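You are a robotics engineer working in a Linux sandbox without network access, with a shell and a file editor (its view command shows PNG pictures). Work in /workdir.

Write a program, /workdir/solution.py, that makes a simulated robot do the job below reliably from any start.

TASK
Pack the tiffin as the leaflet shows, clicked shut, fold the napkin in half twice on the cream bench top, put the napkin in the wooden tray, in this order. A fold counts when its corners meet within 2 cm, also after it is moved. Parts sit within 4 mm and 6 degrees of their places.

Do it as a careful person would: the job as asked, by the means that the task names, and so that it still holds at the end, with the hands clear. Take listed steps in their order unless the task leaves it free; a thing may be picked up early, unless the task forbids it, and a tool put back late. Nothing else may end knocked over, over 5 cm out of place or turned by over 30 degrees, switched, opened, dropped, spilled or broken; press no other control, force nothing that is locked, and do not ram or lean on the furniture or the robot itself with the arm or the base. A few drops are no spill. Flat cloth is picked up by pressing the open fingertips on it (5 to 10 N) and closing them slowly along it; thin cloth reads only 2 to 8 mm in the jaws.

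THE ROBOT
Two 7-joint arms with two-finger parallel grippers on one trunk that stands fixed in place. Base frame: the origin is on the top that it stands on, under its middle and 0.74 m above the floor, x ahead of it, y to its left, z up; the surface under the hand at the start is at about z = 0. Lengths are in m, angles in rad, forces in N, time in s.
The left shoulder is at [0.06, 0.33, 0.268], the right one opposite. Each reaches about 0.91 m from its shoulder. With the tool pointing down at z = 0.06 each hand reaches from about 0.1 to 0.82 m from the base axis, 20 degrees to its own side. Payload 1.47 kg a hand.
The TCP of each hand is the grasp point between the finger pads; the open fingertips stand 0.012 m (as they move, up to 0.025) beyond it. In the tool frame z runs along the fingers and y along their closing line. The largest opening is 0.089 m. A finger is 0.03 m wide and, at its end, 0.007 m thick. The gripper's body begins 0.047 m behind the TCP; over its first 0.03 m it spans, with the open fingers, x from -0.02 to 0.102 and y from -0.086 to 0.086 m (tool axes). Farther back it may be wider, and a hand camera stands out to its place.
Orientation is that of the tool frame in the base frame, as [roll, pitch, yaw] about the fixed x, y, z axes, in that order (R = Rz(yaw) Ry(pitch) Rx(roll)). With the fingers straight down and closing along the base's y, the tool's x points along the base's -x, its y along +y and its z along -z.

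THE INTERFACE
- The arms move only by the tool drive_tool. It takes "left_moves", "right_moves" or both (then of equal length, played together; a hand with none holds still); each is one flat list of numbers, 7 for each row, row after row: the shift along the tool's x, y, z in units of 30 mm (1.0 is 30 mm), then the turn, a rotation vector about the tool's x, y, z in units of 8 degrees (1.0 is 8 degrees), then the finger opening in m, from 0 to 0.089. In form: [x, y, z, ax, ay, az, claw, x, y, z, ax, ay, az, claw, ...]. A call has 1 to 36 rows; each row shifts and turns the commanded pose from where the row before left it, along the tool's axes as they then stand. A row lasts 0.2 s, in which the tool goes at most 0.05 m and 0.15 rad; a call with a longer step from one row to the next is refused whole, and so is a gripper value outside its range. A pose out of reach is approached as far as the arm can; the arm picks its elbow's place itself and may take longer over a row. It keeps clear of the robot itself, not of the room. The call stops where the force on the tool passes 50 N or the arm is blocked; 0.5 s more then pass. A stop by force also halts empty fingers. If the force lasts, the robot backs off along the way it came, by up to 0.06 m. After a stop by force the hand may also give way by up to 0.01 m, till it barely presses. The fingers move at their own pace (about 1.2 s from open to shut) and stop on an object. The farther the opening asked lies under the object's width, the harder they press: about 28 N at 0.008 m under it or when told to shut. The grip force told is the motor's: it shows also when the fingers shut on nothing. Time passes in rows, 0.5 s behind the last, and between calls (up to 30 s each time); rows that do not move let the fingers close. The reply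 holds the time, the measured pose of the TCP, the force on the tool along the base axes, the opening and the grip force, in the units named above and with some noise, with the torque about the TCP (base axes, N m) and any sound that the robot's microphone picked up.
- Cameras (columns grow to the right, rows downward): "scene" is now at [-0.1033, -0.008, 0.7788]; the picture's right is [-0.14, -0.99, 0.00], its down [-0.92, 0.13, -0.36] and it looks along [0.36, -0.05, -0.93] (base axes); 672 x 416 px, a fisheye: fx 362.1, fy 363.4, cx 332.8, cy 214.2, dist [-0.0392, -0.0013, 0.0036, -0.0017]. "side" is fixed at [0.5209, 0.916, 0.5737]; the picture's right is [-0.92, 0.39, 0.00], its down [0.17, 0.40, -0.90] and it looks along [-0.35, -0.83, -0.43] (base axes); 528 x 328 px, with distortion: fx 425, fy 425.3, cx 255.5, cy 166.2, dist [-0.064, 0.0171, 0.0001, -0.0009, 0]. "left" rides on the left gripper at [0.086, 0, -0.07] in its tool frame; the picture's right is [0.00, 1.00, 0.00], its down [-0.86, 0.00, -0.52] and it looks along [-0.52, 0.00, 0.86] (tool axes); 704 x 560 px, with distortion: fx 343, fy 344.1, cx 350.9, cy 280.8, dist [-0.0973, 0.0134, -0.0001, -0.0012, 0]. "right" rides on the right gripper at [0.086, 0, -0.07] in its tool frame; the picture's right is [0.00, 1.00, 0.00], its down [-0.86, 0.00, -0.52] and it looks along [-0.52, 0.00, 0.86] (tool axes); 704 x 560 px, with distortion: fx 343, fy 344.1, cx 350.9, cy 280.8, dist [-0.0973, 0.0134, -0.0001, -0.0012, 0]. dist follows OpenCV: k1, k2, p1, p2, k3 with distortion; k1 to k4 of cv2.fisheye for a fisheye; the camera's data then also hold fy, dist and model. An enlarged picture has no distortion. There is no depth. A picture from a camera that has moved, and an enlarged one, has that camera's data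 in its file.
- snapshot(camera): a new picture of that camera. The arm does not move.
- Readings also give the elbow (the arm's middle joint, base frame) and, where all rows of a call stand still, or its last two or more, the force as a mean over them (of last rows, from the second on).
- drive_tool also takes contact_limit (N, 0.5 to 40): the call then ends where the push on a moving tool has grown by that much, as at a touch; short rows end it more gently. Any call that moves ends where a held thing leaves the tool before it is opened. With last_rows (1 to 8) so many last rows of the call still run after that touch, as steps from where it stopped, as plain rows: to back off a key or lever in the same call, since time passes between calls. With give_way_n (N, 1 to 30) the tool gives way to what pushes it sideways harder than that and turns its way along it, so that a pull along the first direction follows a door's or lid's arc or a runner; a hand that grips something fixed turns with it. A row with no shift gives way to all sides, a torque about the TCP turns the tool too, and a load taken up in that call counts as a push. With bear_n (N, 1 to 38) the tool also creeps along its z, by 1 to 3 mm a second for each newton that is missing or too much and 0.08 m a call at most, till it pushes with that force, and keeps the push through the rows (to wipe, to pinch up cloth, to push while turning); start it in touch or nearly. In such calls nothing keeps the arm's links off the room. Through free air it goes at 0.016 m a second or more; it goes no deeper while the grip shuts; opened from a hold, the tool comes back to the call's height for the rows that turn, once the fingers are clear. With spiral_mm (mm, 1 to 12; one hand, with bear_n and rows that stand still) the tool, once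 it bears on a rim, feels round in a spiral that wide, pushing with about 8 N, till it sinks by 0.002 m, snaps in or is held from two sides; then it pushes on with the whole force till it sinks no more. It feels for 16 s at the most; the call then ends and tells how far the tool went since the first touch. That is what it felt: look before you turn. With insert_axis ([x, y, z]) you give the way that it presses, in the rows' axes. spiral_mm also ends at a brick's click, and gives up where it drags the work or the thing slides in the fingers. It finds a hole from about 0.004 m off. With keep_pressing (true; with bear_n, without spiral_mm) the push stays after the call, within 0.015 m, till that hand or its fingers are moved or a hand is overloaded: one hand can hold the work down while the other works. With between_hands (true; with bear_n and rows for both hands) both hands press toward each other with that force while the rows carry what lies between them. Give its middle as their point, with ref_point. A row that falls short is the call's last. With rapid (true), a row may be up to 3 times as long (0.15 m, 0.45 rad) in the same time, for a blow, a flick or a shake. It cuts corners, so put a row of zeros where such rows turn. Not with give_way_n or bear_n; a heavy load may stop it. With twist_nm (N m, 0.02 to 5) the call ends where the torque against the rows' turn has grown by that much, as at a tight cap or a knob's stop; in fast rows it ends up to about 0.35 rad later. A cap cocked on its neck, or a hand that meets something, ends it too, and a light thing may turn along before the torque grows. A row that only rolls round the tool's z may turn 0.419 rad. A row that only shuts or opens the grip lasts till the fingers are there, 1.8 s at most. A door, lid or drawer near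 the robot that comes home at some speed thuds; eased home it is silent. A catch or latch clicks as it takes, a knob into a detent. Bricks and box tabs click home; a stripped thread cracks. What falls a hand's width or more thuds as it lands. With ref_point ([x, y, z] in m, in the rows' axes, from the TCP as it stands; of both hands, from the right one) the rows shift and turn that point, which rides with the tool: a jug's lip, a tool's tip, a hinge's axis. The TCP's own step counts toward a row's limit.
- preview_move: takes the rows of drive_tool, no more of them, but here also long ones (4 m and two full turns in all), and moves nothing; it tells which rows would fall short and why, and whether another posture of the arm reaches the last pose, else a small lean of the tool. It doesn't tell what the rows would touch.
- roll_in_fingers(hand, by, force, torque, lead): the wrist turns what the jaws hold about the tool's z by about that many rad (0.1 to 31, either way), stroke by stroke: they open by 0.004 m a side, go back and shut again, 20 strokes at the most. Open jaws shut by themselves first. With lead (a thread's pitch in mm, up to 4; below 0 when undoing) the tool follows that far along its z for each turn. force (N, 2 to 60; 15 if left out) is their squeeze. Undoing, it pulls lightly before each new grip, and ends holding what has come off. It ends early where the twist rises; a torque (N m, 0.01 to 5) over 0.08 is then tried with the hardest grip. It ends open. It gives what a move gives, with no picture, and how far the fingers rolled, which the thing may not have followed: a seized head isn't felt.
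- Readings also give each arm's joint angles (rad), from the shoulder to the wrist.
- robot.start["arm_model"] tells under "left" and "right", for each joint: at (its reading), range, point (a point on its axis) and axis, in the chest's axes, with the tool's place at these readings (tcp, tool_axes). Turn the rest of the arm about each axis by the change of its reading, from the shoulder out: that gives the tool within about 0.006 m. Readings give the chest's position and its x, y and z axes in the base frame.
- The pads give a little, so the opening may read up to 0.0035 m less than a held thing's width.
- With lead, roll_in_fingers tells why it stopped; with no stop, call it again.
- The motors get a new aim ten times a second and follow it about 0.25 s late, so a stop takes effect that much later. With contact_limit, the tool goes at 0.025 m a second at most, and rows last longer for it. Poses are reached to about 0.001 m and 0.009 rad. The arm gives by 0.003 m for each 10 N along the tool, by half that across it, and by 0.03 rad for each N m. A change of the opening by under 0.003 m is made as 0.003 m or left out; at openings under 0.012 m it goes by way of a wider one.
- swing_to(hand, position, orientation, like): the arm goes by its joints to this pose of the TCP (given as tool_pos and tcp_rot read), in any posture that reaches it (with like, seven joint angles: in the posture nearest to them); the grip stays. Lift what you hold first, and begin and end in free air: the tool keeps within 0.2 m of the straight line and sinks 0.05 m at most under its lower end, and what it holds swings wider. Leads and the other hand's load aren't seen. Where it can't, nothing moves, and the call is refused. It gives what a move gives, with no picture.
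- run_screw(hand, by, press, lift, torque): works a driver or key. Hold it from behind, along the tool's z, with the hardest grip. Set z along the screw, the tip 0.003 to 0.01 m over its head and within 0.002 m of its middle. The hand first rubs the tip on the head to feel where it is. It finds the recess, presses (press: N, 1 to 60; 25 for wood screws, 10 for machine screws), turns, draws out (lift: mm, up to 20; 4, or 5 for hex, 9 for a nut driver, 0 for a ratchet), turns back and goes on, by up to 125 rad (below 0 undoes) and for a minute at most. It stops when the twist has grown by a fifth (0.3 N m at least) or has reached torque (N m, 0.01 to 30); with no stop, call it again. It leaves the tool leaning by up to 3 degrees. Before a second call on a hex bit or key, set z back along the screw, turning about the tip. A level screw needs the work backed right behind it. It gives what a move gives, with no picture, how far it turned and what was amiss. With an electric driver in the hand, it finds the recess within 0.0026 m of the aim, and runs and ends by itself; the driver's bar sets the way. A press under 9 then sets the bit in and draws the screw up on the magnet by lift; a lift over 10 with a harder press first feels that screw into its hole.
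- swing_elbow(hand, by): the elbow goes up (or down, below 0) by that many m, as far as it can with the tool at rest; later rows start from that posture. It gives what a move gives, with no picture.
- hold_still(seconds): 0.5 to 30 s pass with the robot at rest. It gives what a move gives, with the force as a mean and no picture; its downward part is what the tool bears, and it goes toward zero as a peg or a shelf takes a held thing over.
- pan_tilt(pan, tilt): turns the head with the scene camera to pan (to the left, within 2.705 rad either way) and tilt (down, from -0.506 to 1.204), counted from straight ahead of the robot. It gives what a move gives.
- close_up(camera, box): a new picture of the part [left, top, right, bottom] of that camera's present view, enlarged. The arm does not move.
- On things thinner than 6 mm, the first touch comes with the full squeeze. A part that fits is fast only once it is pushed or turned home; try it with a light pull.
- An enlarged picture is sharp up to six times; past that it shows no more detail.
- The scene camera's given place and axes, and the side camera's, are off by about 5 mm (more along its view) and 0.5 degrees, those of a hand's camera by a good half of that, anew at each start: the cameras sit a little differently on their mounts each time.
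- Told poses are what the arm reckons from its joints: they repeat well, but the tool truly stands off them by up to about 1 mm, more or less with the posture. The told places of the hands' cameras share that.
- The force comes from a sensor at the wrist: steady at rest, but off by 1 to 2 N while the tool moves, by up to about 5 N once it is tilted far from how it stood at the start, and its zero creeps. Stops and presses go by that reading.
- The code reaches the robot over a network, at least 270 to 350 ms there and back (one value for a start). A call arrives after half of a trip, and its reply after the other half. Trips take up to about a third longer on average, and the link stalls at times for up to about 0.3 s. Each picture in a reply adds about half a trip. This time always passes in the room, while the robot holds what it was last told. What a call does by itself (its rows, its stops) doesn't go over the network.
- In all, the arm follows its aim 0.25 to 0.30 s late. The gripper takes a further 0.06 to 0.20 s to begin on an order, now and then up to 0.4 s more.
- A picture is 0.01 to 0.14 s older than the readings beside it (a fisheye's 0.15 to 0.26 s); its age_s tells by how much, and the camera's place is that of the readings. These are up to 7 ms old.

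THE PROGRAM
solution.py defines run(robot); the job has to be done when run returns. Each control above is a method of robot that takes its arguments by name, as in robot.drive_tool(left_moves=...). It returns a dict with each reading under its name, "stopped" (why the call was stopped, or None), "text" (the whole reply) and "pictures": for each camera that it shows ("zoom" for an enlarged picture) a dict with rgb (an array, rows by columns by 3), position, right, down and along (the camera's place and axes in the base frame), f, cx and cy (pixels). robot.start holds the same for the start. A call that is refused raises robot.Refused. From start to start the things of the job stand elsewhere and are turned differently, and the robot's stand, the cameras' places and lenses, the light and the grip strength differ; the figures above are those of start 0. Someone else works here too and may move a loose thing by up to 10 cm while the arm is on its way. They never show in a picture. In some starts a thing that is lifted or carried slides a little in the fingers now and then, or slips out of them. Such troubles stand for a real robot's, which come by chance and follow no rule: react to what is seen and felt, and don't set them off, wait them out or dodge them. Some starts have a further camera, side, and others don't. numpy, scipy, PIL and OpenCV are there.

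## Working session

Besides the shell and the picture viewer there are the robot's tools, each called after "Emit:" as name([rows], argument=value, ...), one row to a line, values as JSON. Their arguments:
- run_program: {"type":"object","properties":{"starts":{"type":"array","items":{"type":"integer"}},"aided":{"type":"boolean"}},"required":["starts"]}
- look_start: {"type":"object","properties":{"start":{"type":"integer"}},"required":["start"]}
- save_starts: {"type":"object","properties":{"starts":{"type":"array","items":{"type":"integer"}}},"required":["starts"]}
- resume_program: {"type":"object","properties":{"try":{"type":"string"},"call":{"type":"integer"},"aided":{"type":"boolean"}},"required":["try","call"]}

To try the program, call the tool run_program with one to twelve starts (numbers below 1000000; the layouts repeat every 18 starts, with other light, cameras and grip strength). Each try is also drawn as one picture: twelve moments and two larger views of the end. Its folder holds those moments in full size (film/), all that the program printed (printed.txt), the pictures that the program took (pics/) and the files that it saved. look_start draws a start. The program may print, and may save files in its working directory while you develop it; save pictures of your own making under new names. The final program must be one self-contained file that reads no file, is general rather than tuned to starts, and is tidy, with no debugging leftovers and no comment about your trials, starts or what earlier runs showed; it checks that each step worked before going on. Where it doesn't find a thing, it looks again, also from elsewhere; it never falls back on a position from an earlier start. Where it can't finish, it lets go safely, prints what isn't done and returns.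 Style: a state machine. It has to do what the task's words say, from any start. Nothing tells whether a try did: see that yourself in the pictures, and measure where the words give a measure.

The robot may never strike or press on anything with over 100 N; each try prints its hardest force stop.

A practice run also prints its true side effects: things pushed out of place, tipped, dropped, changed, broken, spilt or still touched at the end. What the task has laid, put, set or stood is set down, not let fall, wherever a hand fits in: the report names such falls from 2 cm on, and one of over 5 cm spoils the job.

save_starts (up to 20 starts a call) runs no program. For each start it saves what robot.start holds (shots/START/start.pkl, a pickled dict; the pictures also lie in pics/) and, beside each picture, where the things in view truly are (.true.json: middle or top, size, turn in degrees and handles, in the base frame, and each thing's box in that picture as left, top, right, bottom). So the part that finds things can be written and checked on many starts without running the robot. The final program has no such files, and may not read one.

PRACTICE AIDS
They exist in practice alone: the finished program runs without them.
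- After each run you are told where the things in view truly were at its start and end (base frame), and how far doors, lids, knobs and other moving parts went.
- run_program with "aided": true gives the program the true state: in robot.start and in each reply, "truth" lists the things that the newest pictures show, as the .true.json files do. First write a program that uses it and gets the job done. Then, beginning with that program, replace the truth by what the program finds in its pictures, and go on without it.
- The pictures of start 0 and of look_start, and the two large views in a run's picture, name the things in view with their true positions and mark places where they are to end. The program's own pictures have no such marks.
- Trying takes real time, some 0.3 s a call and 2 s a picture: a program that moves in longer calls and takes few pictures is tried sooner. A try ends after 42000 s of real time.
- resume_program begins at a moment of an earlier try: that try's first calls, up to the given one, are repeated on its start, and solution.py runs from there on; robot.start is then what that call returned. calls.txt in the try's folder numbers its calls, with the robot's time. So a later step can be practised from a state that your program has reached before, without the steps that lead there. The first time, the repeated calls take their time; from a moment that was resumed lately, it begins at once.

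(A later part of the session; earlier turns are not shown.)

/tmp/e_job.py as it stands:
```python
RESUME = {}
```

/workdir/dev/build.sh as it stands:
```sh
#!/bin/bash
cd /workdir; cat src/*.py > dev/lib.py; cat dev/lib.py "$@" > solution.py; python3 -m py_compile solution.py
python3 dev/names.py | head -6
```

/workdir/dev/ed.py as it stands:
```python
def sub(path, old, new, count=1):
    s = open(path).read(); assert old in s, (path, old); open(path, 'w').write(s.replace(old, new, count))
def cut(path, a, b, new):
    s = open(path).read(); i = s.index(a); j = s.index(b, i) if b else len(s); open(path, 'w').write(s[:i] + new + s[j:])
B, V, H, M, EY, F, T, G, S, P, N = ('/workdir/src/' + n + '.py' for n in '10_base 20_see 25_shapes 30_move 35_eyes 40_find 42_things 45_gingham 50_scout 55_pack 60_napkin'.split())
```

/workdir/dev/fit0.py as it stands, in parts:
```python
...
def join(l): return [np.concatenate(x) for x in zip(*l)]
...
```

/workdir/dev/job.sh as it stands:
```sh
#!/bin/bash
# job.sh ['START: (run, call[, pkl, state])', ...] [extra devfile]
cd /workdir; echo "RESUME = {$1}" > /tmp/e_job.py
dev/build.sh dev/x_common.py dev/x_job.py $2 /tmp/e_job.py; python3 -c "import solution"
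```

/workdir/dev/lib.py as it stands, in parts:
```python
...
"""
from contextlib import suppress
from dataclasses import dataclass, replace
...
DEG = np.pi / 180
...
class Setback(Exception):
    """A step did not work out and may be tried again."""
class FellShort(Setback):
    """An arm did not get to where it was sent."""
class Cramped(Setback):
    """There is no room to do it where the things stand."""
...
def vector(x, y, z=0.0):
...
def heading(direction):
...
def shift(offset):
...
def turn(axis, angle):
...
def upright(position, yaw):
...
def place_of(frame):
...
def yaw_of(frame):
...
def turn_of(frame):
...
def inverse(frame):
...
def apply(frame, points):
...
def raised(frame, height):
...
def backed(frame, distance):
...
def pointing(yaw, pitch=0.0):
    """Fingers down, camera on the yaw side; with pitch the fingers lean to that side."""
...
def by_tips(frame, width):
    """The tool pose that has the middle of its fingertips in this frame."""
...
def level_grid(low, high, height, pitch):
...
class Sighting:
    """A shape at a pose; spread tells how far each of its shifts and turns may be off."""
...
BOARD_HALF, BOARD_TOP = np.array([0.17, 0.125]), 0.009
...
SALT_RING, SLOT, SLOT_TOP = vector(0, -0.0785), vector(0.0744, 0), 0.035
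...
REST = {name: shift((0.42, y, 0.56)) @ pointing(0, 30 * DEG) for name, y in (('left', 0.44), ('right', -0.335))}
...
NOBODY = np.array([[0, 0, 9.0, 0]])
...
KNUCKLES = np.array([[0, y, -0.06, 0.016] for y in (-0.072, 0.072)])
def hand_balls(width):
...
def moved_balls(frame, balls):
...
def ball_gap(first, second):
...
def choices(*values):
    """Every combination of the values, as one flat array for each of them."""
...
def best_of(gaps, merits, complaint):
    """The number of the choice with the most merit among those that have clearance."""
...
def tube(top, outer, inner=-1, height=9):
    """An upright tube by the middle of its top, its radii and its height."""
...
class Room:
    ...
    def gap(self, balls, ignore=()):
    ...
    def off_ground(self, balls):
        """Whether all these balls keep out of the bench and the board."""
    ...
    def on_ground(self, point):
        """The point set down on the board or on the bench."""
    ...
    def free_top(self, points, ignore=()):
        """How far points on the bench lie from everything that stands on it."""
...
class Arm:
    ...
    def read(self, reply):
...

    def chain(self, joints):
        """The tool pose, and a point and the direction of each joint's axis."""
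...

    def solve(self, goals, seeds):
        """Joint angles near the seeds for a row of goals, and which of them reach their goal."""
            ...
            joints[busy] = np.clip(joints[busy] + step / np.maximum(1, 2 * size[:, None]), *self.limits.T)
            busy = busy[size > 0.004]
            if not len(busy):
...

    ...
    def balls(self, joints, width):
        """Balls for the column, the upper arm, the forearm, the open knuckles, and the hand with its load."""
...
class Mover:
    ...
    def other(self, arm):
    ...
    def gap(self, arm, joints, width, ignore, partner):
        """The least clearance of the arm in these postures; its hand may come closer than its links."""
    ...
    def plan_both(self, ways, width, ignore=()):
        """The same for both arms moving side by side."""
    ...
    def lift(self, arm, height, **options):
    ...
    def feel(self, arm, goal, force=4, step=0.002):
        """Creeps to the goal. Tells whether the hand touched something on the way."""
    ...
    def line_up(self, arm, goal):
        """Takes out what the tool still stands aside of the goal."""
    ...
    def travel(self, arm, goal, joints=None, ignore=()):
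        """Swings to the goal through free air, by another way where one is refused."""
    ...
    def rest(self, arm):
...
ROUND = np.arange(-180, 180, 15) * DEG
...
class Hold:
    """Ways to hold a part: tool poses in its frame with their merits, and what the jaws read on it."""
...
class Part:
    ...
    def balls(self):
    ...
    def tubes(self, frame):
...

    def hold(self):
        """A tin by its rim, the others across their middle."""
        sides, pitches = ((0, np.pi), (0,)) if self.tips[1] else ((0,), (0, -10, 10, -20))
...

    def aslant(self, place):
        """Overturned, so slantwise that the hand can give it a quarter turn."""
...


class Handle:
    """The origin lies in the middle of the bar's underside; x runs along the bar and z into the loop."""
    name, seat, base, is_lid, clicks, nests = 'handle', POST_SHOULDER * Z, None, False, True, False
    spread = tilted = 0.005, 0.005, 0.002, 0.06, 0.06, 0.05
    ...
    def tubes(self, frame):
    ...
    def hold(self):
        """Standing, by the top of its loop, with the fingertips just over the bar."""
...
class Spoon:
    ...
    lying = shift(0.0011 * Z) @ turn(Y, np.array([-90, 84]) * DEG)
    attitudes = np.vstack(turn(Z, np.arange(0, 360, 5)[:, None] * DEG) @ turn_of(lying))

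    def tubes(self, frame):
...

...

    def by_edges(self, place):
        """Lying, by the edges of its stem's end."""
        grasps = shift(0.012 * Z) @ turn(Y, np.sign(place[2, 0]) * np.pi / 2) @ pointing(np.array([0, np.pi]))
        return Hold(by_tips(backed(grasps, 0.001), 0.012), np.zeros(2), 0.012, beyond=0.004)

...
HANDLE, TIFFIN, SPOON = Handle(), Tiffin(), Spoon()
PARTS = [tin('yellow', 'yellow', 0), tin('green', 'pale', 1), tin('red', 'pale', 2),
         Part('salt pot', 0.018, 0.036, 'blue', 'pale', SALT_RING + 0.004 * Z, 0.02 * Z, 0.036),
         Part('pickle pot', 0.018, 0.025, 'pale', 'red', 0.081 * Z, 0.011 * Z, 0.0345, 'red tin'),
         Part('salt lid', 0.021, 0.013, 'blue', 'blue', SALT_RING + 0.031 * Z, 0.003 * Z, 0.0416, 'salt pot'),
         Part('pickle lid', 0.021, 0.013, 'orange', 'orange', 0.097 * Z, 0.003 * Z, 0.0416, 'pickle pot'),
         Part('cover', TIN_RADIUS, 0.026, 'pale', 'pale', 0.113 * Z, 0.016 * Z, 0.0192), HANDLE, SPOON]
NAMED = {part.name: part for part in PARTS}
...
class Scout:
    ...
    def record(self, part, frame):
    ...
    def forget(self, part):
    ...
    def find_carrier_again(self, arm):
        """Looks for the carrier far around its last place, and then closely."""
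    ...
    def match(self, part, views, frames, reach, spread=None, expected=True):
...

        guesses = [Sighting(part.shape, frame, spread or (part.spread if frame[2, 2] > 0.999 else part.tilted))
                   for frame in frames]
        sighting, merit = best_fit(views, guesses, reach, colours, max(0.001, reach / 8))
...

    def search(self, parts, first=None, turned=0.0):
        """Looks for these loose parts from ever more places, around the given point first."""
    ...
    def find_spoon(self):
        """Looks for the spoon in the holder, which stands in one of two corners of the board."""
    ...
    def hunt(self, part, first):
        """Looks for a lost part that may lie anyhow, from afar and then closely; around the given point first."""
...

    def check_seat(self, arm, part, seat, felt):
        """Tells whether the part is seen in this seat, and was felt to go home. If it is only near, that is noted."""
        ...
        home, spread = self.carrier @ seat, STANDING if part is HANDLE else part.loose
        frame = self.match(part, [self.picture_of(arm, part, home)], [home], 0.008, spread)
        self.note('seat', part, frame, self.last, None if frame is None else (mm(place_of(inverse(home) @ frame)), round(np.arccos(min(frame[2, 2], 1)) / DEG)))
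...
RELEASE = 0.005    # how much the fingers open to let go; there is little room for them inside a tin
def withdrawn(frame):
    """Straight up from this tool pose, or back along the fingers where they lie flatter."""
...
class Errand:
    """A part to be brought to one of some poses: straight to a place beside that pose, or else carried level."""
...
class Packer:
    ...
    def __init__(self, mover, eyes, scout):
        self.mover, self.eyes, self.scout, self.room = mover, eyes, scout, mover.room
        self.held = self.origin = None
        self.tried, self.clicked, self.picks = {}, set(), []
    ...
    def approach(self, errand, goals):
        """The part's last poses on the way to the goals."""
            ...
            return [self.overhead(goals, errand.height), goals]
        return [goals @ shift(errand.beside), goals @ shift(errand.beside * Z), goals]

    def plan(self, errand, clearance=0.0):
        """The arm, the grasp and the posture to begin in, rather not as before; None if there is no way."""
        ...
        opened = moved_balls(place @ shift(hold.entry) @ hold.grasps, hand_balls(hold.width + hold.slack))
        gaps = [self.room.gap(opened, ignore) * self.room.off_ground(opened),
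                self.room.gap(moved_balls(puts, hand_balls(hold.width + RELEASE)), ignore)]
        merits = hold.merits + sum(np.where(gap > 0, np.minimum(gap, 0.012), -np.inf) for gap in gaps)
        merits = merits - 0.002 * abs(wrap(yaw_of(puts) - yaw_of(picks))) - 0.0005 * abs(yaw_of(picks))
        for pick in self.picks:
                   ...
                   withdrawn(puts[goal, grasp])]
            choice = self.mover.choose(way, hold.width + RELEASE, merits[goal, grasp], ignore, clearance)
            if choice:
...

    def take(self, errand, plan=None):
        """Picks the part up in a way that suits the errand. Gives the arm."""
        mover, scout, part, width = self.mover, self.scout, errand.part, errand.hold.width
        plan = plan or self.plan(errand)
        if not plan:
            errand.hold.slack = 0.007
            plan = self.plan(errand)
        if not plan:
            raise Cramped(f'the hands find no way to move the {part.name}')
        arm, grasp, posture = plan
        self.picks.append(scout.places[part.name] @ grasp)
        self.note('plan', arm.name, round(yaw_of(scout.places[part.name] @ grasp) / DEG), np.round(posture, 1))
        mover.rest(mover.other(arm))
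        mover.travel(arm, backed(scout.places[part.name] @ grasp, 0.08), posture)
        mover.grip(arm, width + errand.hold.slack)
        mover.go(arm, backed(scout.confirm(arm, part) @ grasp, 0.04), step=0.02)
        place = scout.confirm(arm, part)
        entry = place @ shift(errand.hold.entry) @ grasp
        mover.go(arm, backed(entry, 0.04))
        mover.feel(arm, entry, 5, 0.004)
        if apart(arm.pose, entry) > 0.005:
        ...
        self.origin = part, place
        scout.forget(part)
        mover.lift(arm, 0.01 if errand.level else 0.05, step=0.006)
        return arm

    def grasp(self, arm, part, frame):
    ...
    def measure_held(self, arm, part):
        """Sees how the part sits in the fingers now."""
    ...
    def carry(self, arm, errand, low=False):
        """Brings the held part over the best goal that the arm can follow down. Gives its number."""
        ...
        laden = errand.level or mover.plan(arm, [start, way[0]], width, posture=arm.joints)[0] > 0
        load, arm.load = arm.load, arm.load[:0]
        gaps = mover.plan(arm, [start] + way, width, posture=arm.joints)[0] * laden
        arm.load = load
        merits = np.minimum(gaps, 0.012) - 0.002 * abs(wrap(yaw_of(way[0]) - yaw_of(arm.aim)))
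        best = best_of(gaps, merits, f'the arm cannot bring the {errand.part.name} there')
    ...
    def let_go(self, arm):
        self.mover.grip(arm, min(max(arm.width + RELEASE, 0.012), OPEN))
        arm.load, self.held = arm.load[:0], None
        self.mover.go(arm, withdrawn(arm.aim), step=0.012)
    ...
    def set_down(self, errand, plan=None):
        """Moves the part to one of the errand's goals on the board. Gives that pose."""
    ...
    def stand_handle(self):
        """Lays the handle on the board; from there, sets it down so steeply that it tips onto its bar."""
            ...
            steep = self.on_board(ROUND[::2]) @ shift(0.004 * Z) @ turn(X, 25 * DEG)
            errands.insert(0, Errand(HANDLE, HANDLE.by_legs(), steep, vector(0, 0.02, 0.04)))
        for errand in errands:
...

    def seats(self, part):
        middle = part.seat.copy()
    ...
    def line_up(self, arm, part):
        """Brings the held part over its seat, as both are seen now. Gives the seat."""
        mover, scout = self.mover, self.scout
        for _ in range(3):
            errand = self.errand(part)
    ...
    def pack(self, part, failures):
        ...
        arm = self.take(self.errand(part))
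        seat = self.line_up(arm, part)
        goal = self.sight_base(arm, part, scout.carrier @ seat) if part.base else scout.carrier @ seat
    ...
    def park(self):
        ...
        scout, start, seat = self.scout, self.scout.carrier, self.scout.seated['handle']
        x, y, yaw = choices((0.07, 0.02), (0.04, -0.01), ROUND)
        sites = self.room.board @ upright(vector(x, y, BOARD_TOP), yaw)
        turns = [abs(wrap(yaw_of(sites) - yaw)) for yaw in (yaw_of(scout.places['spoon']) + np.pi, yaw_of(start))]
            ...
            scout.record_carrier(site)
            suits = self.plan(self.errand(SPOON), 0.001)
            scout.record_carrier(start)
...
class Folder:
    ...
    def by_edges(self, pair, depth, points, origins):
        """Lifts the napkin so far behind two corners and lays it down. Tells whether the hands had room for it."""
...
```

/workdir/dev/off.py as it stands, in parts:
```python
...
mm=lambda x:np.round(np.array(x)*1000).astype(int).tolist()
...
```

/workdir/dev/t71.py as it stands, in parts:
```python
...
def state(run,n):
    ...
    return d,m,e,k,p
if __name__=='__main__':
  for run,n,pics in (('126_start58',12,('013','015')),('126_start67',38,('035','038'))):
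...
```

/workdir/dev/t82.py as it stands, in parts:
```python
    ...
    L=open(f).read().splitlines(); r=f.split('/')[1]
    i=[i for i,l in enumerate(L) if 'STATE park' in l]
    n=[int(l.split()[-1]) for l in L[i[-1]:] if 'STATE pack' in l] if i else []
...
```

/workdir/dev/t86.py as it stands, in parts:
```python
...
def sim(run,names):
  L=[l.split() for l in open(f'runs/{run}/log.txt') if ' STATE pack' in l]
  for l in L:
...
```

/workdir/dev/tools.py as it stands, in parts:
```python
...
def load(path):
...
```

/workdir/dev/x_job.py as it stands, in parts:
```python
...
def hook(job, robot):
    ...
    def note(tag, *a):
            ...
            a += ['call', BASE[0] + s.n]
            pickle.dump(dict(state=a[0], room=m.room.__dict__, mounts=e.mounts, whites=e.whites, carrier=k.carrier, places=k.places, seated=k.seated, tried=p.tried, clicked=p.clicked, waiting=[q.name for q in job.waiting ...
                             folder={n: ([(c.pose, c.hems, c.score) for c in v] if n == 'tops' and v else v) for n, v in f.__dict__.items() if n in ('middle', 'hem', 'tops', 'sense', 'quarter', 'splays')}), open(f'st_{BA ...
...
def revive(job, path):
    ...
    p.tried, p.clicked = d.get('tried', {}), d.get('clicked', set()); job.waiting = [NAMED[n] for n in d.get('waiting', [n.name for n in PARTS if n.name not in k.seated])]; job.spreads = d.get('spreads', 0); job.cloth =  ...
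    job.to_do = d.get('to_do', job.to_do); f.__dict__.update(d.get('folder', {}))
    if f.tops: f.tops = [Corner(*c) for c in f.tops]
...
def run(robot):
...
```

View /workdir/v/a.png

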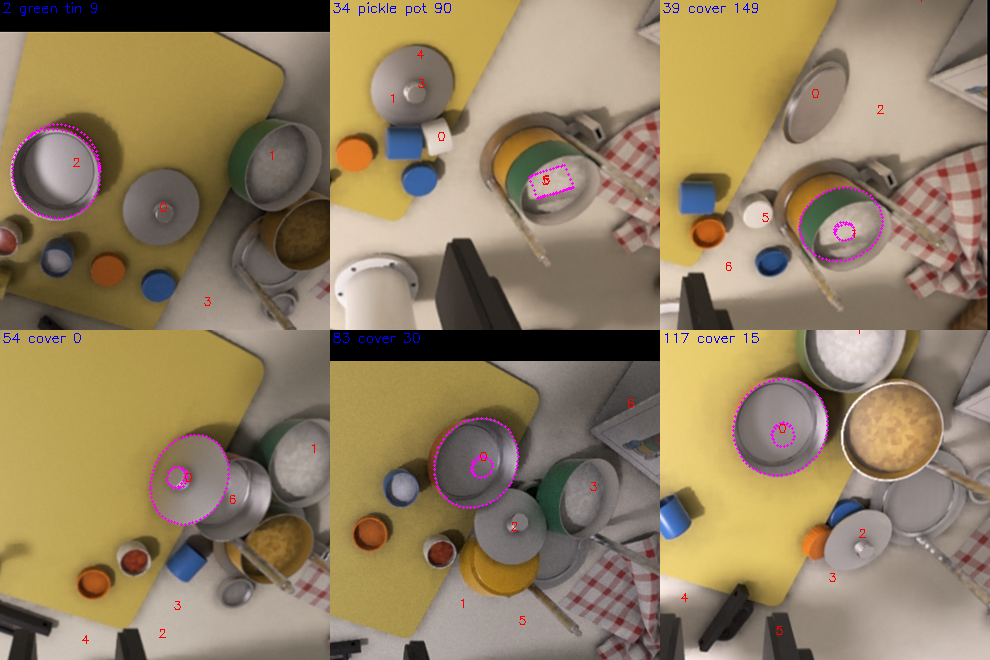

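```bash
cd /workdir && PYTHONPATH=dev python3 - <<'E'
from ed import *
sub(T, "    attitudes = np.vstack(turn(Z, np.arange(0, 360, 5)[:, None] * DEG) @ turn_of(lying))\n",
       "    attitudes = np.vstack(turn(Z, np.arange(0, 360, 6)[:, None] * DEG) @ turn(Y, np.array([-105, -88, 84, 102]) * DEG))\n")
sub(T, "grasps = shift(0.012 * Z) @ turn(Y, np.sign", "grasps = shift(0.01 * Z) @ turn(Y, np.sign")
sub(S, '''        guesses = [Sighting(part.shape, frame, spread or (part.spread if frame[2, 2] > 0.999 else part.tilted))
                   for frame in frames]''', '''        guesses = [Sighting(part.shape, frame, spread or (part.spread if frame[2, 2] > 0.999 else part.tilted),
                            held=part is SPOON) for frame in frames]''')
sub(S, "def check_seat(self, arm, part, seat, felt):", "def check_seat(self, arm, part, seat, felt, expected=True):")
sub(S, "[home], 0.008, spread)", "[home], 0.008, spread, expected)")
sub(P, "self.held = self.origin = None", "self.held = self.origin = self.vacated = None")
sub(P, "        return [goals @ shift(errand.beside), goals @ shift(errand.beside * Z), goals]",
       "        above = raised(goals, errand.beside[2])\n        return [above @ shift(errand.beside[:2]), above, goals]")
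sub(P, "steep, vector(0, 0.02, 0.04))", "steep, 0.045 * Z)")
sub(P, "def plan(self, errand, clearance=0.0):", "def plan(self, errand, **wishes):")
sub(P, "merits[goal, grasp], ignore, clearance)", "merits[goal, grasp], ignore, **wishes)")
sub(P, "self.plan(self.errand(SPOON), 0.001)", "self.plan(self.errand(SPOON), clearance=0.001)")
cut(P, "    def take(self", "        mover.travel(arm, backed(scout.places[part.name] @ grasp, 0.08), posture)", '''    def take(self, errand, plan=None):
        """Picks the part up in a way that suits the errand. Gives the arm."""
        plan = plan or self.plan(errand)
        if not plan:
            errand.hold.slack = 0.007
            plan = self.plan(errand)
        if not plan:
            raise Cramped(f'the hands find no way to move the {errand.part.name}')
        self.mover.rest(self.mover.other(plan[0]))
        self.seize(errand, *plan)
        self.mover.lift(plan[0], 0.01 if errand.level else 0.05, step=0.006)
        return plan[0]

    def seize(self, errand, arm, grasp, posture):
        """Brings the fingers round the part and closes them."""
        mover, scout, part, width = self.mover, self.scout, errand.part, errand.hold.width
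        self.picks.append(scout.places[part.name] @ grasp)
        self.note('plan', arm.name, round(yaw_of(scout.places[part.name] @ grasp) / DEG), np.round(posture, 1))
''')
sub(P, "mover.feel(arm, entry, 5, 0.004)", "mover.feel(arm, backed(entry, -errand.hold.beyond), 5, 0.002 if errand.hold.beyond else 0.004)")
sub(P, "        scout.forget(part)\n        mover.lift(arm, 0.01 if errand.level else 0.05, step=0.006)\n        return arm\n", "        scout.forget(part)\n")
sub(P, "arm.load, self.held = arm.load[:0], None", "arm.load = arm.load[:0]")
sub(P, "    def seats(self, part):", '''    def turn_up(self, part):
        """Gives an overturned part a quarter turn, and sets it down where the board has most room."""
        place, half = self.scout.places[part.name], BOARD_HALF - part.radius
        spots = apply(self.room.board, level_grid(-half, half, BOARD_TOP, 0.015).reshape(-1, 3))
        merits = np.minimum(self.room.free_top(spots, [part.name, 'board']), 0.08) - 0.1 * abs(spots[:, 0] - 0.38)
        goals = np.vstack(upright(spots[np.argsort(-merits)[:3], None], ROUND[::2]))
        if place[2, 2] < -0.7:
            goals = np.vstack(raised(goals, part.radius)[:, None] @ turn(Y, np.pi / 2) @ upright(-part.middle, ROUND[::2]))
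        self.scout.record(part, self.set_down(Errand(part, part.aslant(place), goals, 0.05 * Z)))

    def pinch_spoon(self):
        """The right hand picks the lying spoon up; where it does not reach, the left brings the spoon nearer."""
        for _ in range(2):
            place = self.scout.places['spoon']
            lying = SPOON.lying[int(place[2, 0] < 0)]
            goals = upright(self.vacated, ROUND) @ shift(-0.055 * lying[:2, 2]) @ lying
            errand = Errand(SPOON, SPOON.by_edges(place), goals)
            plan = self.plan(errand, favour=-1)
            if plan and plan[0] is self.mover.right:
                return self.take(errand, plan)
            self.scout.record(SPOON, self.set_down(errand, plan))
        raise Setback('the right hand does not reach the spoon')

    def hand_over(self):
        """Passes the lying spoon from hand to hand, so that the one that is to put it in has it by its flats."""
        mover, errand = self.mover, self.errand(SPOON)
        way = [goal @ errand.hold.grasps for goal in self.approach(errand, errand.goals)]
        gaps, postures = mover.plan(mover.left, way, RELEASE, ['spoon'], NOBODY)
        best = best_of(gaps, gaps + errand.hold.merits, 'the arm cannot bring the spoon there')
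        grasp, giver = errand.hold.grasps[best], self.pinch_spoon()
        mover.lift(giver, 0.06, step=0.01)
        self.measure_held(giver, SPOON)
        yaw, pitch, roll = choices(ROUND[3:10], np.array([30, 45, 60]) * DEG, ROUND)
        takes = shift((0.3, 0.05, 0.18)) @ pointing(yaw, pitch) @ turn(Z, roll)
        gives = takes @ inverse(self.held @ grasp)
        gaps, both = mover.plan_both([[backed(takes, 0.08), backed(takes, 0.02)], [gives, gives]], 0.02)
        pick = best_of(gaps, gaps, 'the hands find no way to pass the spoon')
        self.note('pass', mm(gaps[pick]), np.round(np.array([yaw[pick], pitch[pick], roll[pick]]) / DEG))
        mover.travel(giver, gives[pick], both[pick, 1])
        self.scout.record(SPOON, giver.pose @ self.held)
        self.seize(errand, mover.left, grasp, both[pick, 0])
        self.let_go(giver)
        mover.rest(giver)
        mover.travel(mover.left, way[0][best], postures[best])
        return mover.left

    def fetch(self, part):
        """Picks the part up for packing, however it lies. Gives the arm."""
        for _ in range(5):
            if self.scout.places[part.name][2, 2] > 0.75:
                return self.take(self.errand(part))
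            if part is SPOON:
                return self.hand_over()
            self.stand_handle() if part is HANDLE else self.turn_up(part)
        raise Setback(f'the {part.name} does not come to stand')

    def seek(self, part, near):
        """Looks for a part that has been moved or has fallen."""
        if part is HANDLE:
            return self.scout.search([part], near)
        with suppress(Setback):
            if part is SPOON and self.origin[0] is not SPOON:
                return self.scout.find_spoon()
        return self.scout.hunt(part, near)

    def seats(self, part):''')
cut(P, "        mover, scout = self.mover, self.scout\n        if part.name in self.tried and", "        seat = self.line_up(arm, part)", '''        mover, scout, clicked = self.mover, self.scout, part.name in self.clicked
        near = min((place_of(arm.pose) for arm in mover.arms), key=lambda point: point[2]) * [1, 1, 0]
        if part.name in self.tried and (part.name not in scout.places or clicked):
            scout.forget(part)
            scout.find_carrier_again(mover.left)
            if scout.check_seat(mover.left, part, self.tried[part.name], clicked or not part.clicks, clicked):
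                return
            if clicked:
                raise Setback(f'the {part.name} clicked, but is not seen in its place')
        if part.name not in scout.places:
            self.seek(part, near)
        arm = self.fetch(part)
''')
sub(P, "        x, y, yaw = choices((0.07, 0.02), (0.04, -0.01), ROUND)\n", "        self.vacated = place_of(start) if self.vacated is None else self.vacated\n        x, y, yaw = choices((0.07, 0.02), (0.04, -0.01), ROUND)\n")
E
sed -i 's/tried=p.tried, clicked=p.clicked,/tried=p.tried, clicked=p.clicked, vacated=p.vacated, origin=p.origin and (p.origin[0].name, p.origin[1]),/' dev/x_job.py
sed -i "s/^    job.to_do = d.get('to_do', job.to_do);/    p.vacated = d.get('vacated'); p.origin = d.get('origin') and (NAMED.get(d['origin'][0], TIFFIN), d['origin'][1])\n&/" dev/x_job.py
dev/job.sh
cat > dev/t89.py <<'E'
# dry runs of the recovery with a fake robot that follows its orders
from t71 import *
import time
from multiprocessing import Pool
def fake(m,k,p,log):
    def rows(rows,**o):
        for arm,some in rows.items():
            for g,w in some:
                j,ok=arm.solve(g[None],arm.joints[None])
                if not ok[0]: raise FellShort('fake reach')
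                arm.joints=j[0]; arm.pose=arm.aim=g; arm.opening=w; arm.width=max(w,W[0]) if w<W[0] else w
        return False
    def swing(arm,goal,joints,splits=2): arm.joints=joints; arm.pose=arm.aim=goal; return True
    W=[0]; seize=p.seize
    def sz(er,*a): W[0]=er.hold.width; log.append(a[0].name[0]); return seize(er,*a)
    m.rows,m.swing,p.seize=rows,swing,sz; k.confirm=lambda arm,part:k.places[part.name]; p.measure_held=lambda *a:None
    p.note=k.note=m.note=lambda *a: log.append(str(a[1:]).replace(' ','').replace('array','')) if a[0]=='pass' else None
    for arm in m.arms: arm.joints=m.resting[arm]; arm.pose=arm.aim=REST[arm.name]
def states(run):
    for l in open(f'runs/{run}/log.txt'):
        if ' STATE pack' in l or ' STATE park' in l: yield l.split()[2],int(l.split()[-1])
def spoon(run):
    S=list(states(run)); out=[]; rng=np.random.default_rng(int(run.split('start')[1]))
    vac=place_of(state(run,[n for s,n in S if s=='park'][0])[3].carrier)
    for i in range(4):
        d,m,e,k,p=state(run,S[-1][1]); log=[]; fake(m,k,p,log); p.vacated=vac
        if 'spoon' not in k.places: return 'no spoon'
        h=k.places['spoon']; m.room.tubes['holder']=[tube(apply(h,0.032*Z),0.015)]; k.forget(SPOON)
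        while True:
            c=place_of(h)+rng.uniform(0,0.8)*(apply(k.carrier,SLOT)-place_of(h))+rng.normal(size=3)*0.04; ly=SPOON.lying[i%2]
            f=upright(m.room.on_ground(c),rng.uniform(-3,3))@shift(-0.055*ly[:2,2])@ly
            if m.room.gaps(apply(f,SPOON.balls[:,:3])).min()>0.008: break
        k.record(SPOON,f); t=time.time()
        try: arm=p.hand_over(); p.carry(arm,p.errand(SPOON)); log.append('ok')
        except Setback as s: log.append(f'!{s} {mm(place_of(f))}')
        out.append(' '.join(log))
    return run[9:]+': '+' | '.join(out)
def rounds(run):
    out=[]; rng=np.random.default_rng(int(run.split('start')[1]))
    for s,n in states(run):
        d,m,e,k,p=state(run,n); part=NAMED[d['waiting'][0]]; log=[]; fake(m,k,p,log)
        if part not in PARTS[:7] or part.name not in k.places: continue
        h=k.places[part.name]; k.forget(part)
        for _ in range(999):
            c=place_of(h)+rng.uniform(0,0.7)*(place_of(k.carrier)-place_of(h))+rng.normal(size=3)*0.02
            if m.room.free_top(c,['board'])>part.radius+0.003: break
        f=upright(m.room.on_ground(c),rng.uniform(-3,3))@(part.inverted if part.is_lid else shift(part.radius*Z)@turn(Y,np.pi/2)@shift(-part.middle))
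        k.record(part,f)
        try: p.fetch(part)
        except Setback as s: log.append(f'!{s} {mm(place_of(f))}')
        out.append(''.join(log))
    return run[9:]+': '+' | '.join(out)
if __name__=='__main__': print('\n'.join(Pool(2).map(globals()[sys.argv[1]],[r[5:] for r in sorted(glob.glob('runs/130_*')) if 'park' in open(r+'/log.txt').read()])))
E
time python3 dev/t89.py spoon
```

```text
101: r !the hands find no way to pass the spoon [296, 308, 10] | !the hands find no way to move the spoon [233, 455, 1] | !the hands find no way to move the spoon [272, 405, 10] | !the hands find no way to move the spoon [343, 340, 10]
103: l r !the hands find no way to pass the spoon [241, 522, 10] | !the hands find no way to move the spoon [93, 517, 1] | l r !the hands find no way to pass the spoon [250, 522, 10] | !the hands find no way to move the spoon [326, 512, 10]
90: !the hands find no way to move the spoon [250, 299, 10] | !the hands find no way to move the spoon [345, 319, 1] | r !the hands find no way to pass the spoon [308, 315, 10] | !the hands find no way to move the spoon [326, 267, 10]
91: !the hands find no way to move the spoon [238, 357, 10] | !the hands find no way to move the spoon [241, 296, 10] | !the hands find no way to move the spoon [302, 402, 1] | !the hands find no way to move the spoon [230, 425, 10]
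92: l !fake reach [182, 470, 10] | !the hands find no way to move the spoon [324, 552, 10] | l r !the hands find no way to pass the spoon [333, 576, 10] | l l !the right hand does not reach the spoon [221, 555, 10]
93: l l !the right hand does not reach the spoon [316, 619, 10] | !the hands find no way to move the spoon [216, 619, 1] | l r !the hands find no way to pass the spoon [261, 628, 10] | l l !the right hand does not reach the spoon [194, 664, 1]
94: r !the hands find no way to pass the spoon [280, 285, 10] | l r !the hands find no way to pass the spoon [221, 306, 10] | !the hands find no way to move the spoon [333, 335, 10] | l r !the hands find no way to pass the spoon [266, 404, 10]
97: l r !the hands find no way to pass the spoon [308, 472, 10] | !the hands find no way to move the spoon [245, 435, 10] | l r !the hands find no way to pass the spoon [244, 482, 10] | l l !the right hand does not reach the spoon [274, 656, 1]
99: l l !the right hand does not reach the spoon [290, 590, 10] | !the hands find no way to move the spoon [211, 493, 10] | l r !the hands find no way to pass the spoon [223, 526, 10] | l r !the hands find no way to pass the spoon [308, 477, 10]
real	0m26.204s
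user	0m48.869s
sys	0m0.867s
```

```bash
cd /workdir && cat > dev/t90.py <<'E'
from t89 import *
run='130_start94'; S=list(states(run)); d,m,e,k,p=state(run,S[-1][1]); fake(m,k,p,[]); k.forget(SPOON)
print(mm(place_of(m.room.leaflet)),mm(place_of(k.carrier)))
yaw, pitch, roll = choices(ROUND[3:10], np.array([30, 45, 60]) * DEG, ROUND)
takes = shift((0.3, 0.05, 0.18)) @ pointing(yaw, pitch) @ turn(Z, roll)
for ly in SPOON.lying:
  for g in SPOON.by_edges(ly).grasps[:2]:
    for grasp in SPOON.hold().grasps[[0,3]]:
        gives=takes@inverse(grasp)@g
        L=np.vstack([hand_balls(0.02),KNUCKLES]); 
        a=m.plan(m.left,[backed(takes,.08),backed(takes,.02)],0.02,partner=NOBODY)[0]; b=m.plan(m.right,[gives],0.02,partner=NOBODY)[0]
        gaps,_=m.plan_both([[backed(takes, 0.08), backed(takes, 0.02)], [gives, gives]], 0.02)
        print(mm(ball_gap(moved_balls(g,L),moved_balls(grasp,L))),mm(ball_gap(moved_balls(g,L),moved_balls(backed(grasp,.02),L))),(a>0).sum(),(b>0).sum(),((a>0)&(b>0)).sum(),(gaps>0).sum(),mm(gaps.max()))
for r in sorted(glob.glob('runs/130_*')):
    S=[n for s,n in states(r[5:]) if s=='park']
    if S: print(mm(place_of(state(r[5:],S[0])[3].carrier))[:2],end=' ')
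E
python3 dev/t90.py
```

```text
[497, -142, -1] [420, 316, 7]
22 31 449 221 201 183 11
22 31 449 220 191 170 11
22 31 449 207 187 176 11
22 31 449 196 166 145 11
22 31 449 196 166 145 11
22 31 449 207 187 176 11
22 31 449 220 191 170 11
22 31 449 221 201 183 11
[305, 50] [363, 252] [346, -79] [293, 40] [303, 234] [341, 254] [300, 37] [379, 244] [344, 263] 
```

```bash
cd /workdir && PYTHONPATH=dev python3 - <<'E'
from ed import *
sub(B, "from contextlib import suppress", "from contextlib import contextmanager, suppress")
sub(M, "    def chain(self, joints):", '''    @contextmanager
    def unladen(self):
        """For planning moves in which the load is meant to touch something."""
        load, self.load = self.load, self.load[:0]
        yield
        self.load = load

    def chain(self, joints):''')
sub(P, '''        load, arm.load = arm.load, arm.load[:0]
        gaps = mover.plan(arm, [start] + way, width, posture=arm.joints)[0] * laden
        arm.load = load
''', '''        with arm.unladen():
            gaps = mover.plan(arm, [start] + way, width, posture=arm.joints)[0] * laden
''')
sub(P, "        gaps, both = mover.plan_both([[backed(takes, 0.08), backed(takes, 0.02)], [gives, gives]], 0.02)",
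       "        with giver.unladen():\n            gaps, both = mover.plan_both([[backed(takes, 0.08), backed(takes, 0.02)], [gives, gives]], 0.02)")
sub(P, "            goals = upright(self.vacated, ROUND) @ shift(-0.055 * lying[:2, 2]) @ lying\n",
       "            yaws = heading(self.vacated - self.mover.right.shoulder) - heading(lying[:3, 2]) + ROUND[8:17]\n            goals = upright(self.vacated, yaws) @ shift(-0.06 * lying[:2, 2]) @ lying\n")
sub(P, '''            errand = Errand(SPOON, SPOON.by_edges(place), goals)
            plan = self.plan(errand, favour=-1)
            if plan and plan[0] is self.mover.right:
                return self.take(errand, plan)
            self.scout.record(SPOON, self.set_down(errand, plan))
''', '''            self.scout.record(SPOON, self.set_down(Errand(SPOON, SPOON.by_edges(place, (0.01, 0.035, 0.06)), goals)))
''')
sub(P, '''            lying = SPOON.lying[int(place[2, 0] < 0)]
''', '''            errand = Errand(SPOON, SPOON.by_edges(place, [0.01]), place[None], 0.1 * Z)
            plan = self.plan(errand, favour=-1)
            if plan and plan[0] is self.mover.right:
                return self.take(errand, plan)
            lying = SPOON.lying[int(place[2, 0] < 0)]
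''')
cut(T, "    def by_edges(", "    def hold(self):\n        \"\"\"By the flats", '''    def by_edges(self, place, spots):
        """Lying, by the edges of its stem, at one of these distances from its end."""
        spot, side, pitch = choices(spots, (0, np.pi), np.array([0, 15, -15, 30, -30]) * DEG)
        tips = raised(turn(Z, side), 0.001 + 0.006 * abs(np.sin(pitch))) @ pointing(0, pitch)
        grasps = shift(spot[:, None] * Z) @ turn(Y, np.sign(place[2, 0]) * np.pi / 2) @ tips
        return Hold(by_tips(grasps, 0.012), -0.1 * abs(pitch), 0.012, 0.012, beyond=0.0035)

''')
E
dev/job.sh; sed -i "s/{mm(place_of(f))}')\n        out.append(' '/X/" dev/t89.py; sed -i "0,/{mm(place_of(f))}/s//{mm(apply(f,0.05*Z))} d{mm(norm((apply(f,0.05*Z)-place_of(k.carrier))[:2]))}/" dev/t89.py; time python3 dev/t89.py spoon | sed 's/the hands find no way to//g'; python3 dev/t89.py rounds | sed 's/the hands find no way to//g'
```

```text
101: r (9,([-75.,45.,45.])) l ok | l r (9,([-45.,45.,-90.])) l ok | r (4,([-60.,45.,45.])) l ok | l r (9,([-45.,45.,-90.])) l ok
103: l r (9,([-60.,45.,45.])) l ok | l r (9,([-45.,45.,-90.])) l ok | l r (9,([-60.,45.,45.])) l ok | l r (9,([-45.,45.,-90.])) l ok
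90: l r (9,([-75.,45.,45.])) l ok | l r (9,([-45.,45.,-90.])) l ok | r (9,([-60.,45.,30.])) l !fake reach [287, 270, 10] d148 | r ! pass the spoon [294, 229, 15] d130
91: r (4,([-45.,45.,-90.])) l ok | r (4,([-60.,45.,30.])) l ok | l r (9,([-45.,45.,-90.])) l ok | r ! pass the spoon [249, 379, 15] d180
92: l r (9,([-45.,45.,-90.])) l ok | l r (9,([-60.,45.,45.])) l ok | l r (9,([-45.,45.,-90.])) l ok | l r (9,([-75.,45.,45.])) l ok
93: l r (9,([-45.,45.,-90.])) l ok | l r (9,([-60.,45.,45.])) l ok | l r (9,([-45.,45.,-90.])) l ok | l r (9,([-60.,45.,45.])) l ok
94: r (9,([-60.,45.,30.])) l !fake reach [254, 327, 10] d167 | r (4,([-45.,45.,-90.])) l ok | l !fake reach [283, 328, 10] d138 | l r (9,([-45.,45.,-90.])) l ok
97: l r (9,([-75.,45.,45.])) l ok | l r (9,([-45.,45.,-90.])) l ok | l r (9,([-75.,45.,45.])) l ok | l r (9,([-45.,45.,-90.])) l ok
99: l r (9,([-45.,45.,-90.])) l ok | l r (9,([-75.,45.,45.])) l ok | l r (9,([-45.,45.,-90.])) l ok | r (16,([-60.,45.,90.])) l ok
101: ll | ll | ll | ! move the salt pot [259, 305, 27] | ll | ll!fake reach [281, 159, 22] | l!fake reach [283, 271, 22]
103: ll | ll | ll | ll | ! move the pickle pot [321, 348, 27] | ! move the salt lid [325, 351, 22] | ll!fake reach [262, 387, 22]
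90: ll | ll | l!fake reach [375, 238, 52] | ll | ll | lll | ll!fake reach [271, 19, 13]
91: l!fake reach [472, 321, 52] | ll | ll | ! move the salt pot [273, 140, 18] | ll | lll | lll
92: ll | ll | ll | ! move the salt pot [286, 538, 27] | ll | ! move the salt lid [332, 325, 13] | ! move the pickle lid [282, 342, 13]
93: ll | ll | ll | ll | ll | ! move the salt lid [290, 331, 13] | lll
94: ll | ll | ll | l!fake reach [291, 284, 27] | ll | ! move the salt lid [272, 123, 13] | lll
97: ll | ll | ll | ! move the salt pot [320, 456, 27] | ll | l!fake reach [283, 224, 13] | lll
99: ll | ll | ll | ! move the salt pot [305, 470, 27] | ll | ! move the salt lid [254, 350, 13] | lll
real	0m57.065s
user	1m38.828s
sys	0m0.767s
```

```bash
cd /workdir && PYTHONPATH=dev python3 - <<'E'
from ed import *
sub(P, "backed(takes, 0.02)]", "backed(takes, 0.035)]")
cut(P, "        gaps = [self.room.gap(opened", "        merits = merits - 0.002 * abs(wrap", '''        released = moved_balls(puts, hand_balls(hold.width + RELEASE))
        gaps = [self.room.gap(hands, ignore) * self.room.off_ground(hands) for hands in (opened, released)]
        merits = hold.merits + sum(np.where(gap > 0, np.minimum(gap, 0.012), -np.inf) for gap in gaps)
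        merits = merits - 0.05 * (abs(picks[:, 2, 1]) + abs(puts[..., 2, 1]))
''')
cut(T, "    def aslant(", "\n\nclass Handle", '''    def aslant(self, inverted):
        """Overturned, so slantwise that the hand can turn it up."""
        pitches = np.array([57, -33] if inverted else [57, -33, 70, -46, 85, -61]) * DEG
        yaw, side, pitch = choices(ROUND[::2], (0, np.pi)[:1 + self.nests], pitches)
        tips = self.tips + 0.008 * Z if self.nests else max(self.height / 2, 0.0105) * Z
        grasps, width = turn(Z, yaw) @ shift(tips) @ pointing(side, pitch) @ shift(0.005 * Z), max(self.width, 0.008)
        return Hold(by_tips(self.inverted @ grasps if inverted else grasps, width), -0.02 * abs(pitch - 0.2), width)
''')
cut(P, "        if place[2, 2] < -0.7:\n            goals", "    def pinch_spoon", '''        inverted, tilts = place[2, 2] < -0.7, np.array([0, 28, -28]) * DEG
        if inverted:
            postures = shift(part.radius * Z) @ turn(Y, np.pi / 2) @ upright(-part.middle, ROUND[::2])
        else:
            postures = raised(turn(Y, tilts), part.radius * abs(np.sin(tilts)))
        errand = Errand(part, part.aslant(inverted), np.vstack(goals[:, None] @ postures), 0.05 * Z)
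        self.scout.hunt(part, place_of(self.set_down(errand)))

''')
sub(P, "goals = np.vstack(upright(spots[np.argsort(-merits)[:3], None], ROUND[::2]))", "goals = np.vstack(upright(spots[np.argsort(-merits)[:7:3], None], ROUND[::2]))")
E
dev/job.sh; python3 - <<'E'
p='/workdir/dev/t89.py'; s=open(p).read()
s=s.replace("    p.note=k.note=m.note=lambda *a: log","""    sd=p.set_down; G=[0]
    def set_down(*a): G[0]=sd(*a); return G[0]
    p.set_down=set_down; k.hunt=lambda part,q: k.record(part, shift(m.room.on_ground(q)) if G[0][2,2]>0.7 else upright(q,heading(G[0][:3,2]))@turn(Y,np.pi/2))
    p.note=k.note=m.note=lambda *a: log""").replace("raise FellShort('fake reach')","raise FellShort('fake '+'/'.join(f.name for f in __import__('traceback').extract_stack()[-6:-3])+str(np.round(j[0],1)))")
open(p,'w').write(s)
E
python3 dev/t89.py spoon | grep -o '![^|]*'; python3 dev/t89.py rounds | sed 's/the hands find no way to//g'
```

```text
!fake spoon/hand_over/let_go[0.4 1.3 0.7 0.6 0.  2.3 0.5] [286, 318, 15] d130 
!fake sz/seize/feel[ 0.1 -0.3 -0.1  3.1 -0.1  0.4 -3. ] [283, 328, 10] d138 
101: ll | ll | l!fake set_down/set_down/carry[-1.6 -0.3  1.7  2.3 -0.2  1.1  2.3] [358, 292, 52] | ll | ll | ll!fake set_down/set_down/carry[-1.3 -0.8  1.4  2.6  0.7  1.  -1.5] [281, 159, 22] | ll!fake set_down/set_down/carry[-1.3 -0.8  1.4  2.6  0.7  1.  -1.5] [283, 271, 22]
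103: ll | ll | ll | ll | ll | ! move the salt lid [325, 351, 22] | lll
90: ll | ll | l!fake set_down/set_down/carry[-0.3 -0.3  0.1  2.7 -2.4 -0.4 -1. ] [375, 238, 52] | ll | ll | lll | lll
91: ll | ll | ll | ! move the salt pot [273, 140, 18] | ll | lll | lll
92: ll | ll | ll | ll | ll | ! move the salt lid [332, 325, 13] | ! move the pickle lid [282, 342, 13]
93: ll | ll | ll | l!fake set_down/set_down/carry[-0.9  0.1  0.1  2.4  0.4  1.1 -2.6] [307, 459, 27] | ll | ! move the salt lid [290, 331, 13] | lll
94: ll | ll | ll | ll | ll | ! move the salt lid [272, 123, 13] | lll
97: ll | ll | ll | ll | ll | l!fake set_down/set_down/carry[ 1.1 -0.1 -0.1  2.8 -0.9  1.1  2.4] [283, 224, 13] | lll
99: ll | ll | ll | ! move the salt pot [305, 470, 27] | ll | ! move the salt lid [254, 350, 13] | lll
```

```bash
cd /workdir && PYTHONPATH=dev python3 - <<'E'
from ed import *
sub(M, "busy = busy[size > 0.004]", "busy = busy[size > 0.0015]")
sub(P, "gaps, both = mover.plan_both([[backed(takes, 0.08), backed(takes, 0.035)], [gives, gives]], 0.02)",
       "gaps, both = mover.plan_both([[backed(takes, 0.08), takes], [gives, withdrawn(gives)]], 0.02)")
E
cat > dev/e_d2.py <<'E'

# a few injected drops in each start, no napkin
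STATS = False
def DROPS(dice): return {'spoon': 1, 'carrier': 1} | dict.fromkeys([PARTS[i].name for i in (dice.integers(3), 3 + dice.integers(2), 5 + dice.integers(2), 7 + dice.integers(2))], 1)
_hook2, _print = hook, print
def print(*a, **o): _print(*a, **o) if o or a[0].startswith(('Done', 'Not done')) or 'Error' in a[0] else None
def hook(job, robot):
    s = _hook2(job, robot); job.first_fold = None
    return s
E
dev/job.sh;  python3 dev/t89.py spoon | grep -o '![^|]*'; python3 dev/t89.py rounds | grep -o '!fake[^|]*'; dev/job.sh "" "dev/e_d.py dev/e_d2.py"
```

```text
!the hands find no way to pass the spoon [294, 229, 15] d130
!the hands find no way to pass the spoon [249, 379, 15] d180
!fake sz/seize/feel[ 0.1 -0.3 -0.1  3.1 -0.1  0.4 -3. ] [283, 328, 10] d138 
```

```bash
cd /workdir && PYTHONPATH=dev python3 - <<'E'
from ed import *
cut(T, "    def by_edges(", "    def hold(self):\n        \"\"\"By the flats", '''    def by_edges(self, place, spots, leans):
        """Lying, by the edges of its stem: so far from its end, with the hand leaning so many degrees to that end."""
        spot, side, lean = choices(spots, (0, np.pi), np.array(leans) * DEG)
        up = np.sign(place[2, 0])
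        tips = vector(up * (0.001 + 0.006 * abs(np.sin(lean))), 0, spot)
        grasps = shift(tips) @ turn(Y, up * (np.pi / 2 + lean)) @ pointing(side)
        return Hold(by_tips(grasps, 0.012), -0.1 * abs(lean), 0.012, 0.012, beyond=0.0035)

''')
sub(P, "SPOON.by_edges(place, [0.01])", "SPOON.by_edges(place, [0.01], (0, 15, 30))")
sub(P, "            self.scout.record(SPOON, self.set_down(Errand(SPOON, SPOON.by_edges(place, (0.01, 0.035, 0.06)), goals)))",
 "            hold = SPOON.by_edges(place, (0.01, 0.035, 0.06), (0, 15, 30, -15, -30))\n            self.scout.record(SPOON, self.set_down(Errand(SPOON, hold, goals)))")
E
dev/job.sh;  python3 dev/t89.py spoon | grep -o '![^|]*'; dev/job.sh "" "dev/e_d.py dev/e_d2.py"
```

```text
!fake set_down/carry/skim[-1.  -0.8  0.8  3.1  0.9  1.2  0.3] [249, 379, 15] d180
!fake sz/seize/feel[ 0.1 -0.3 -0.1  3.1 -0.1  0.4 -3. ] [283, 328, 10] d138 
```

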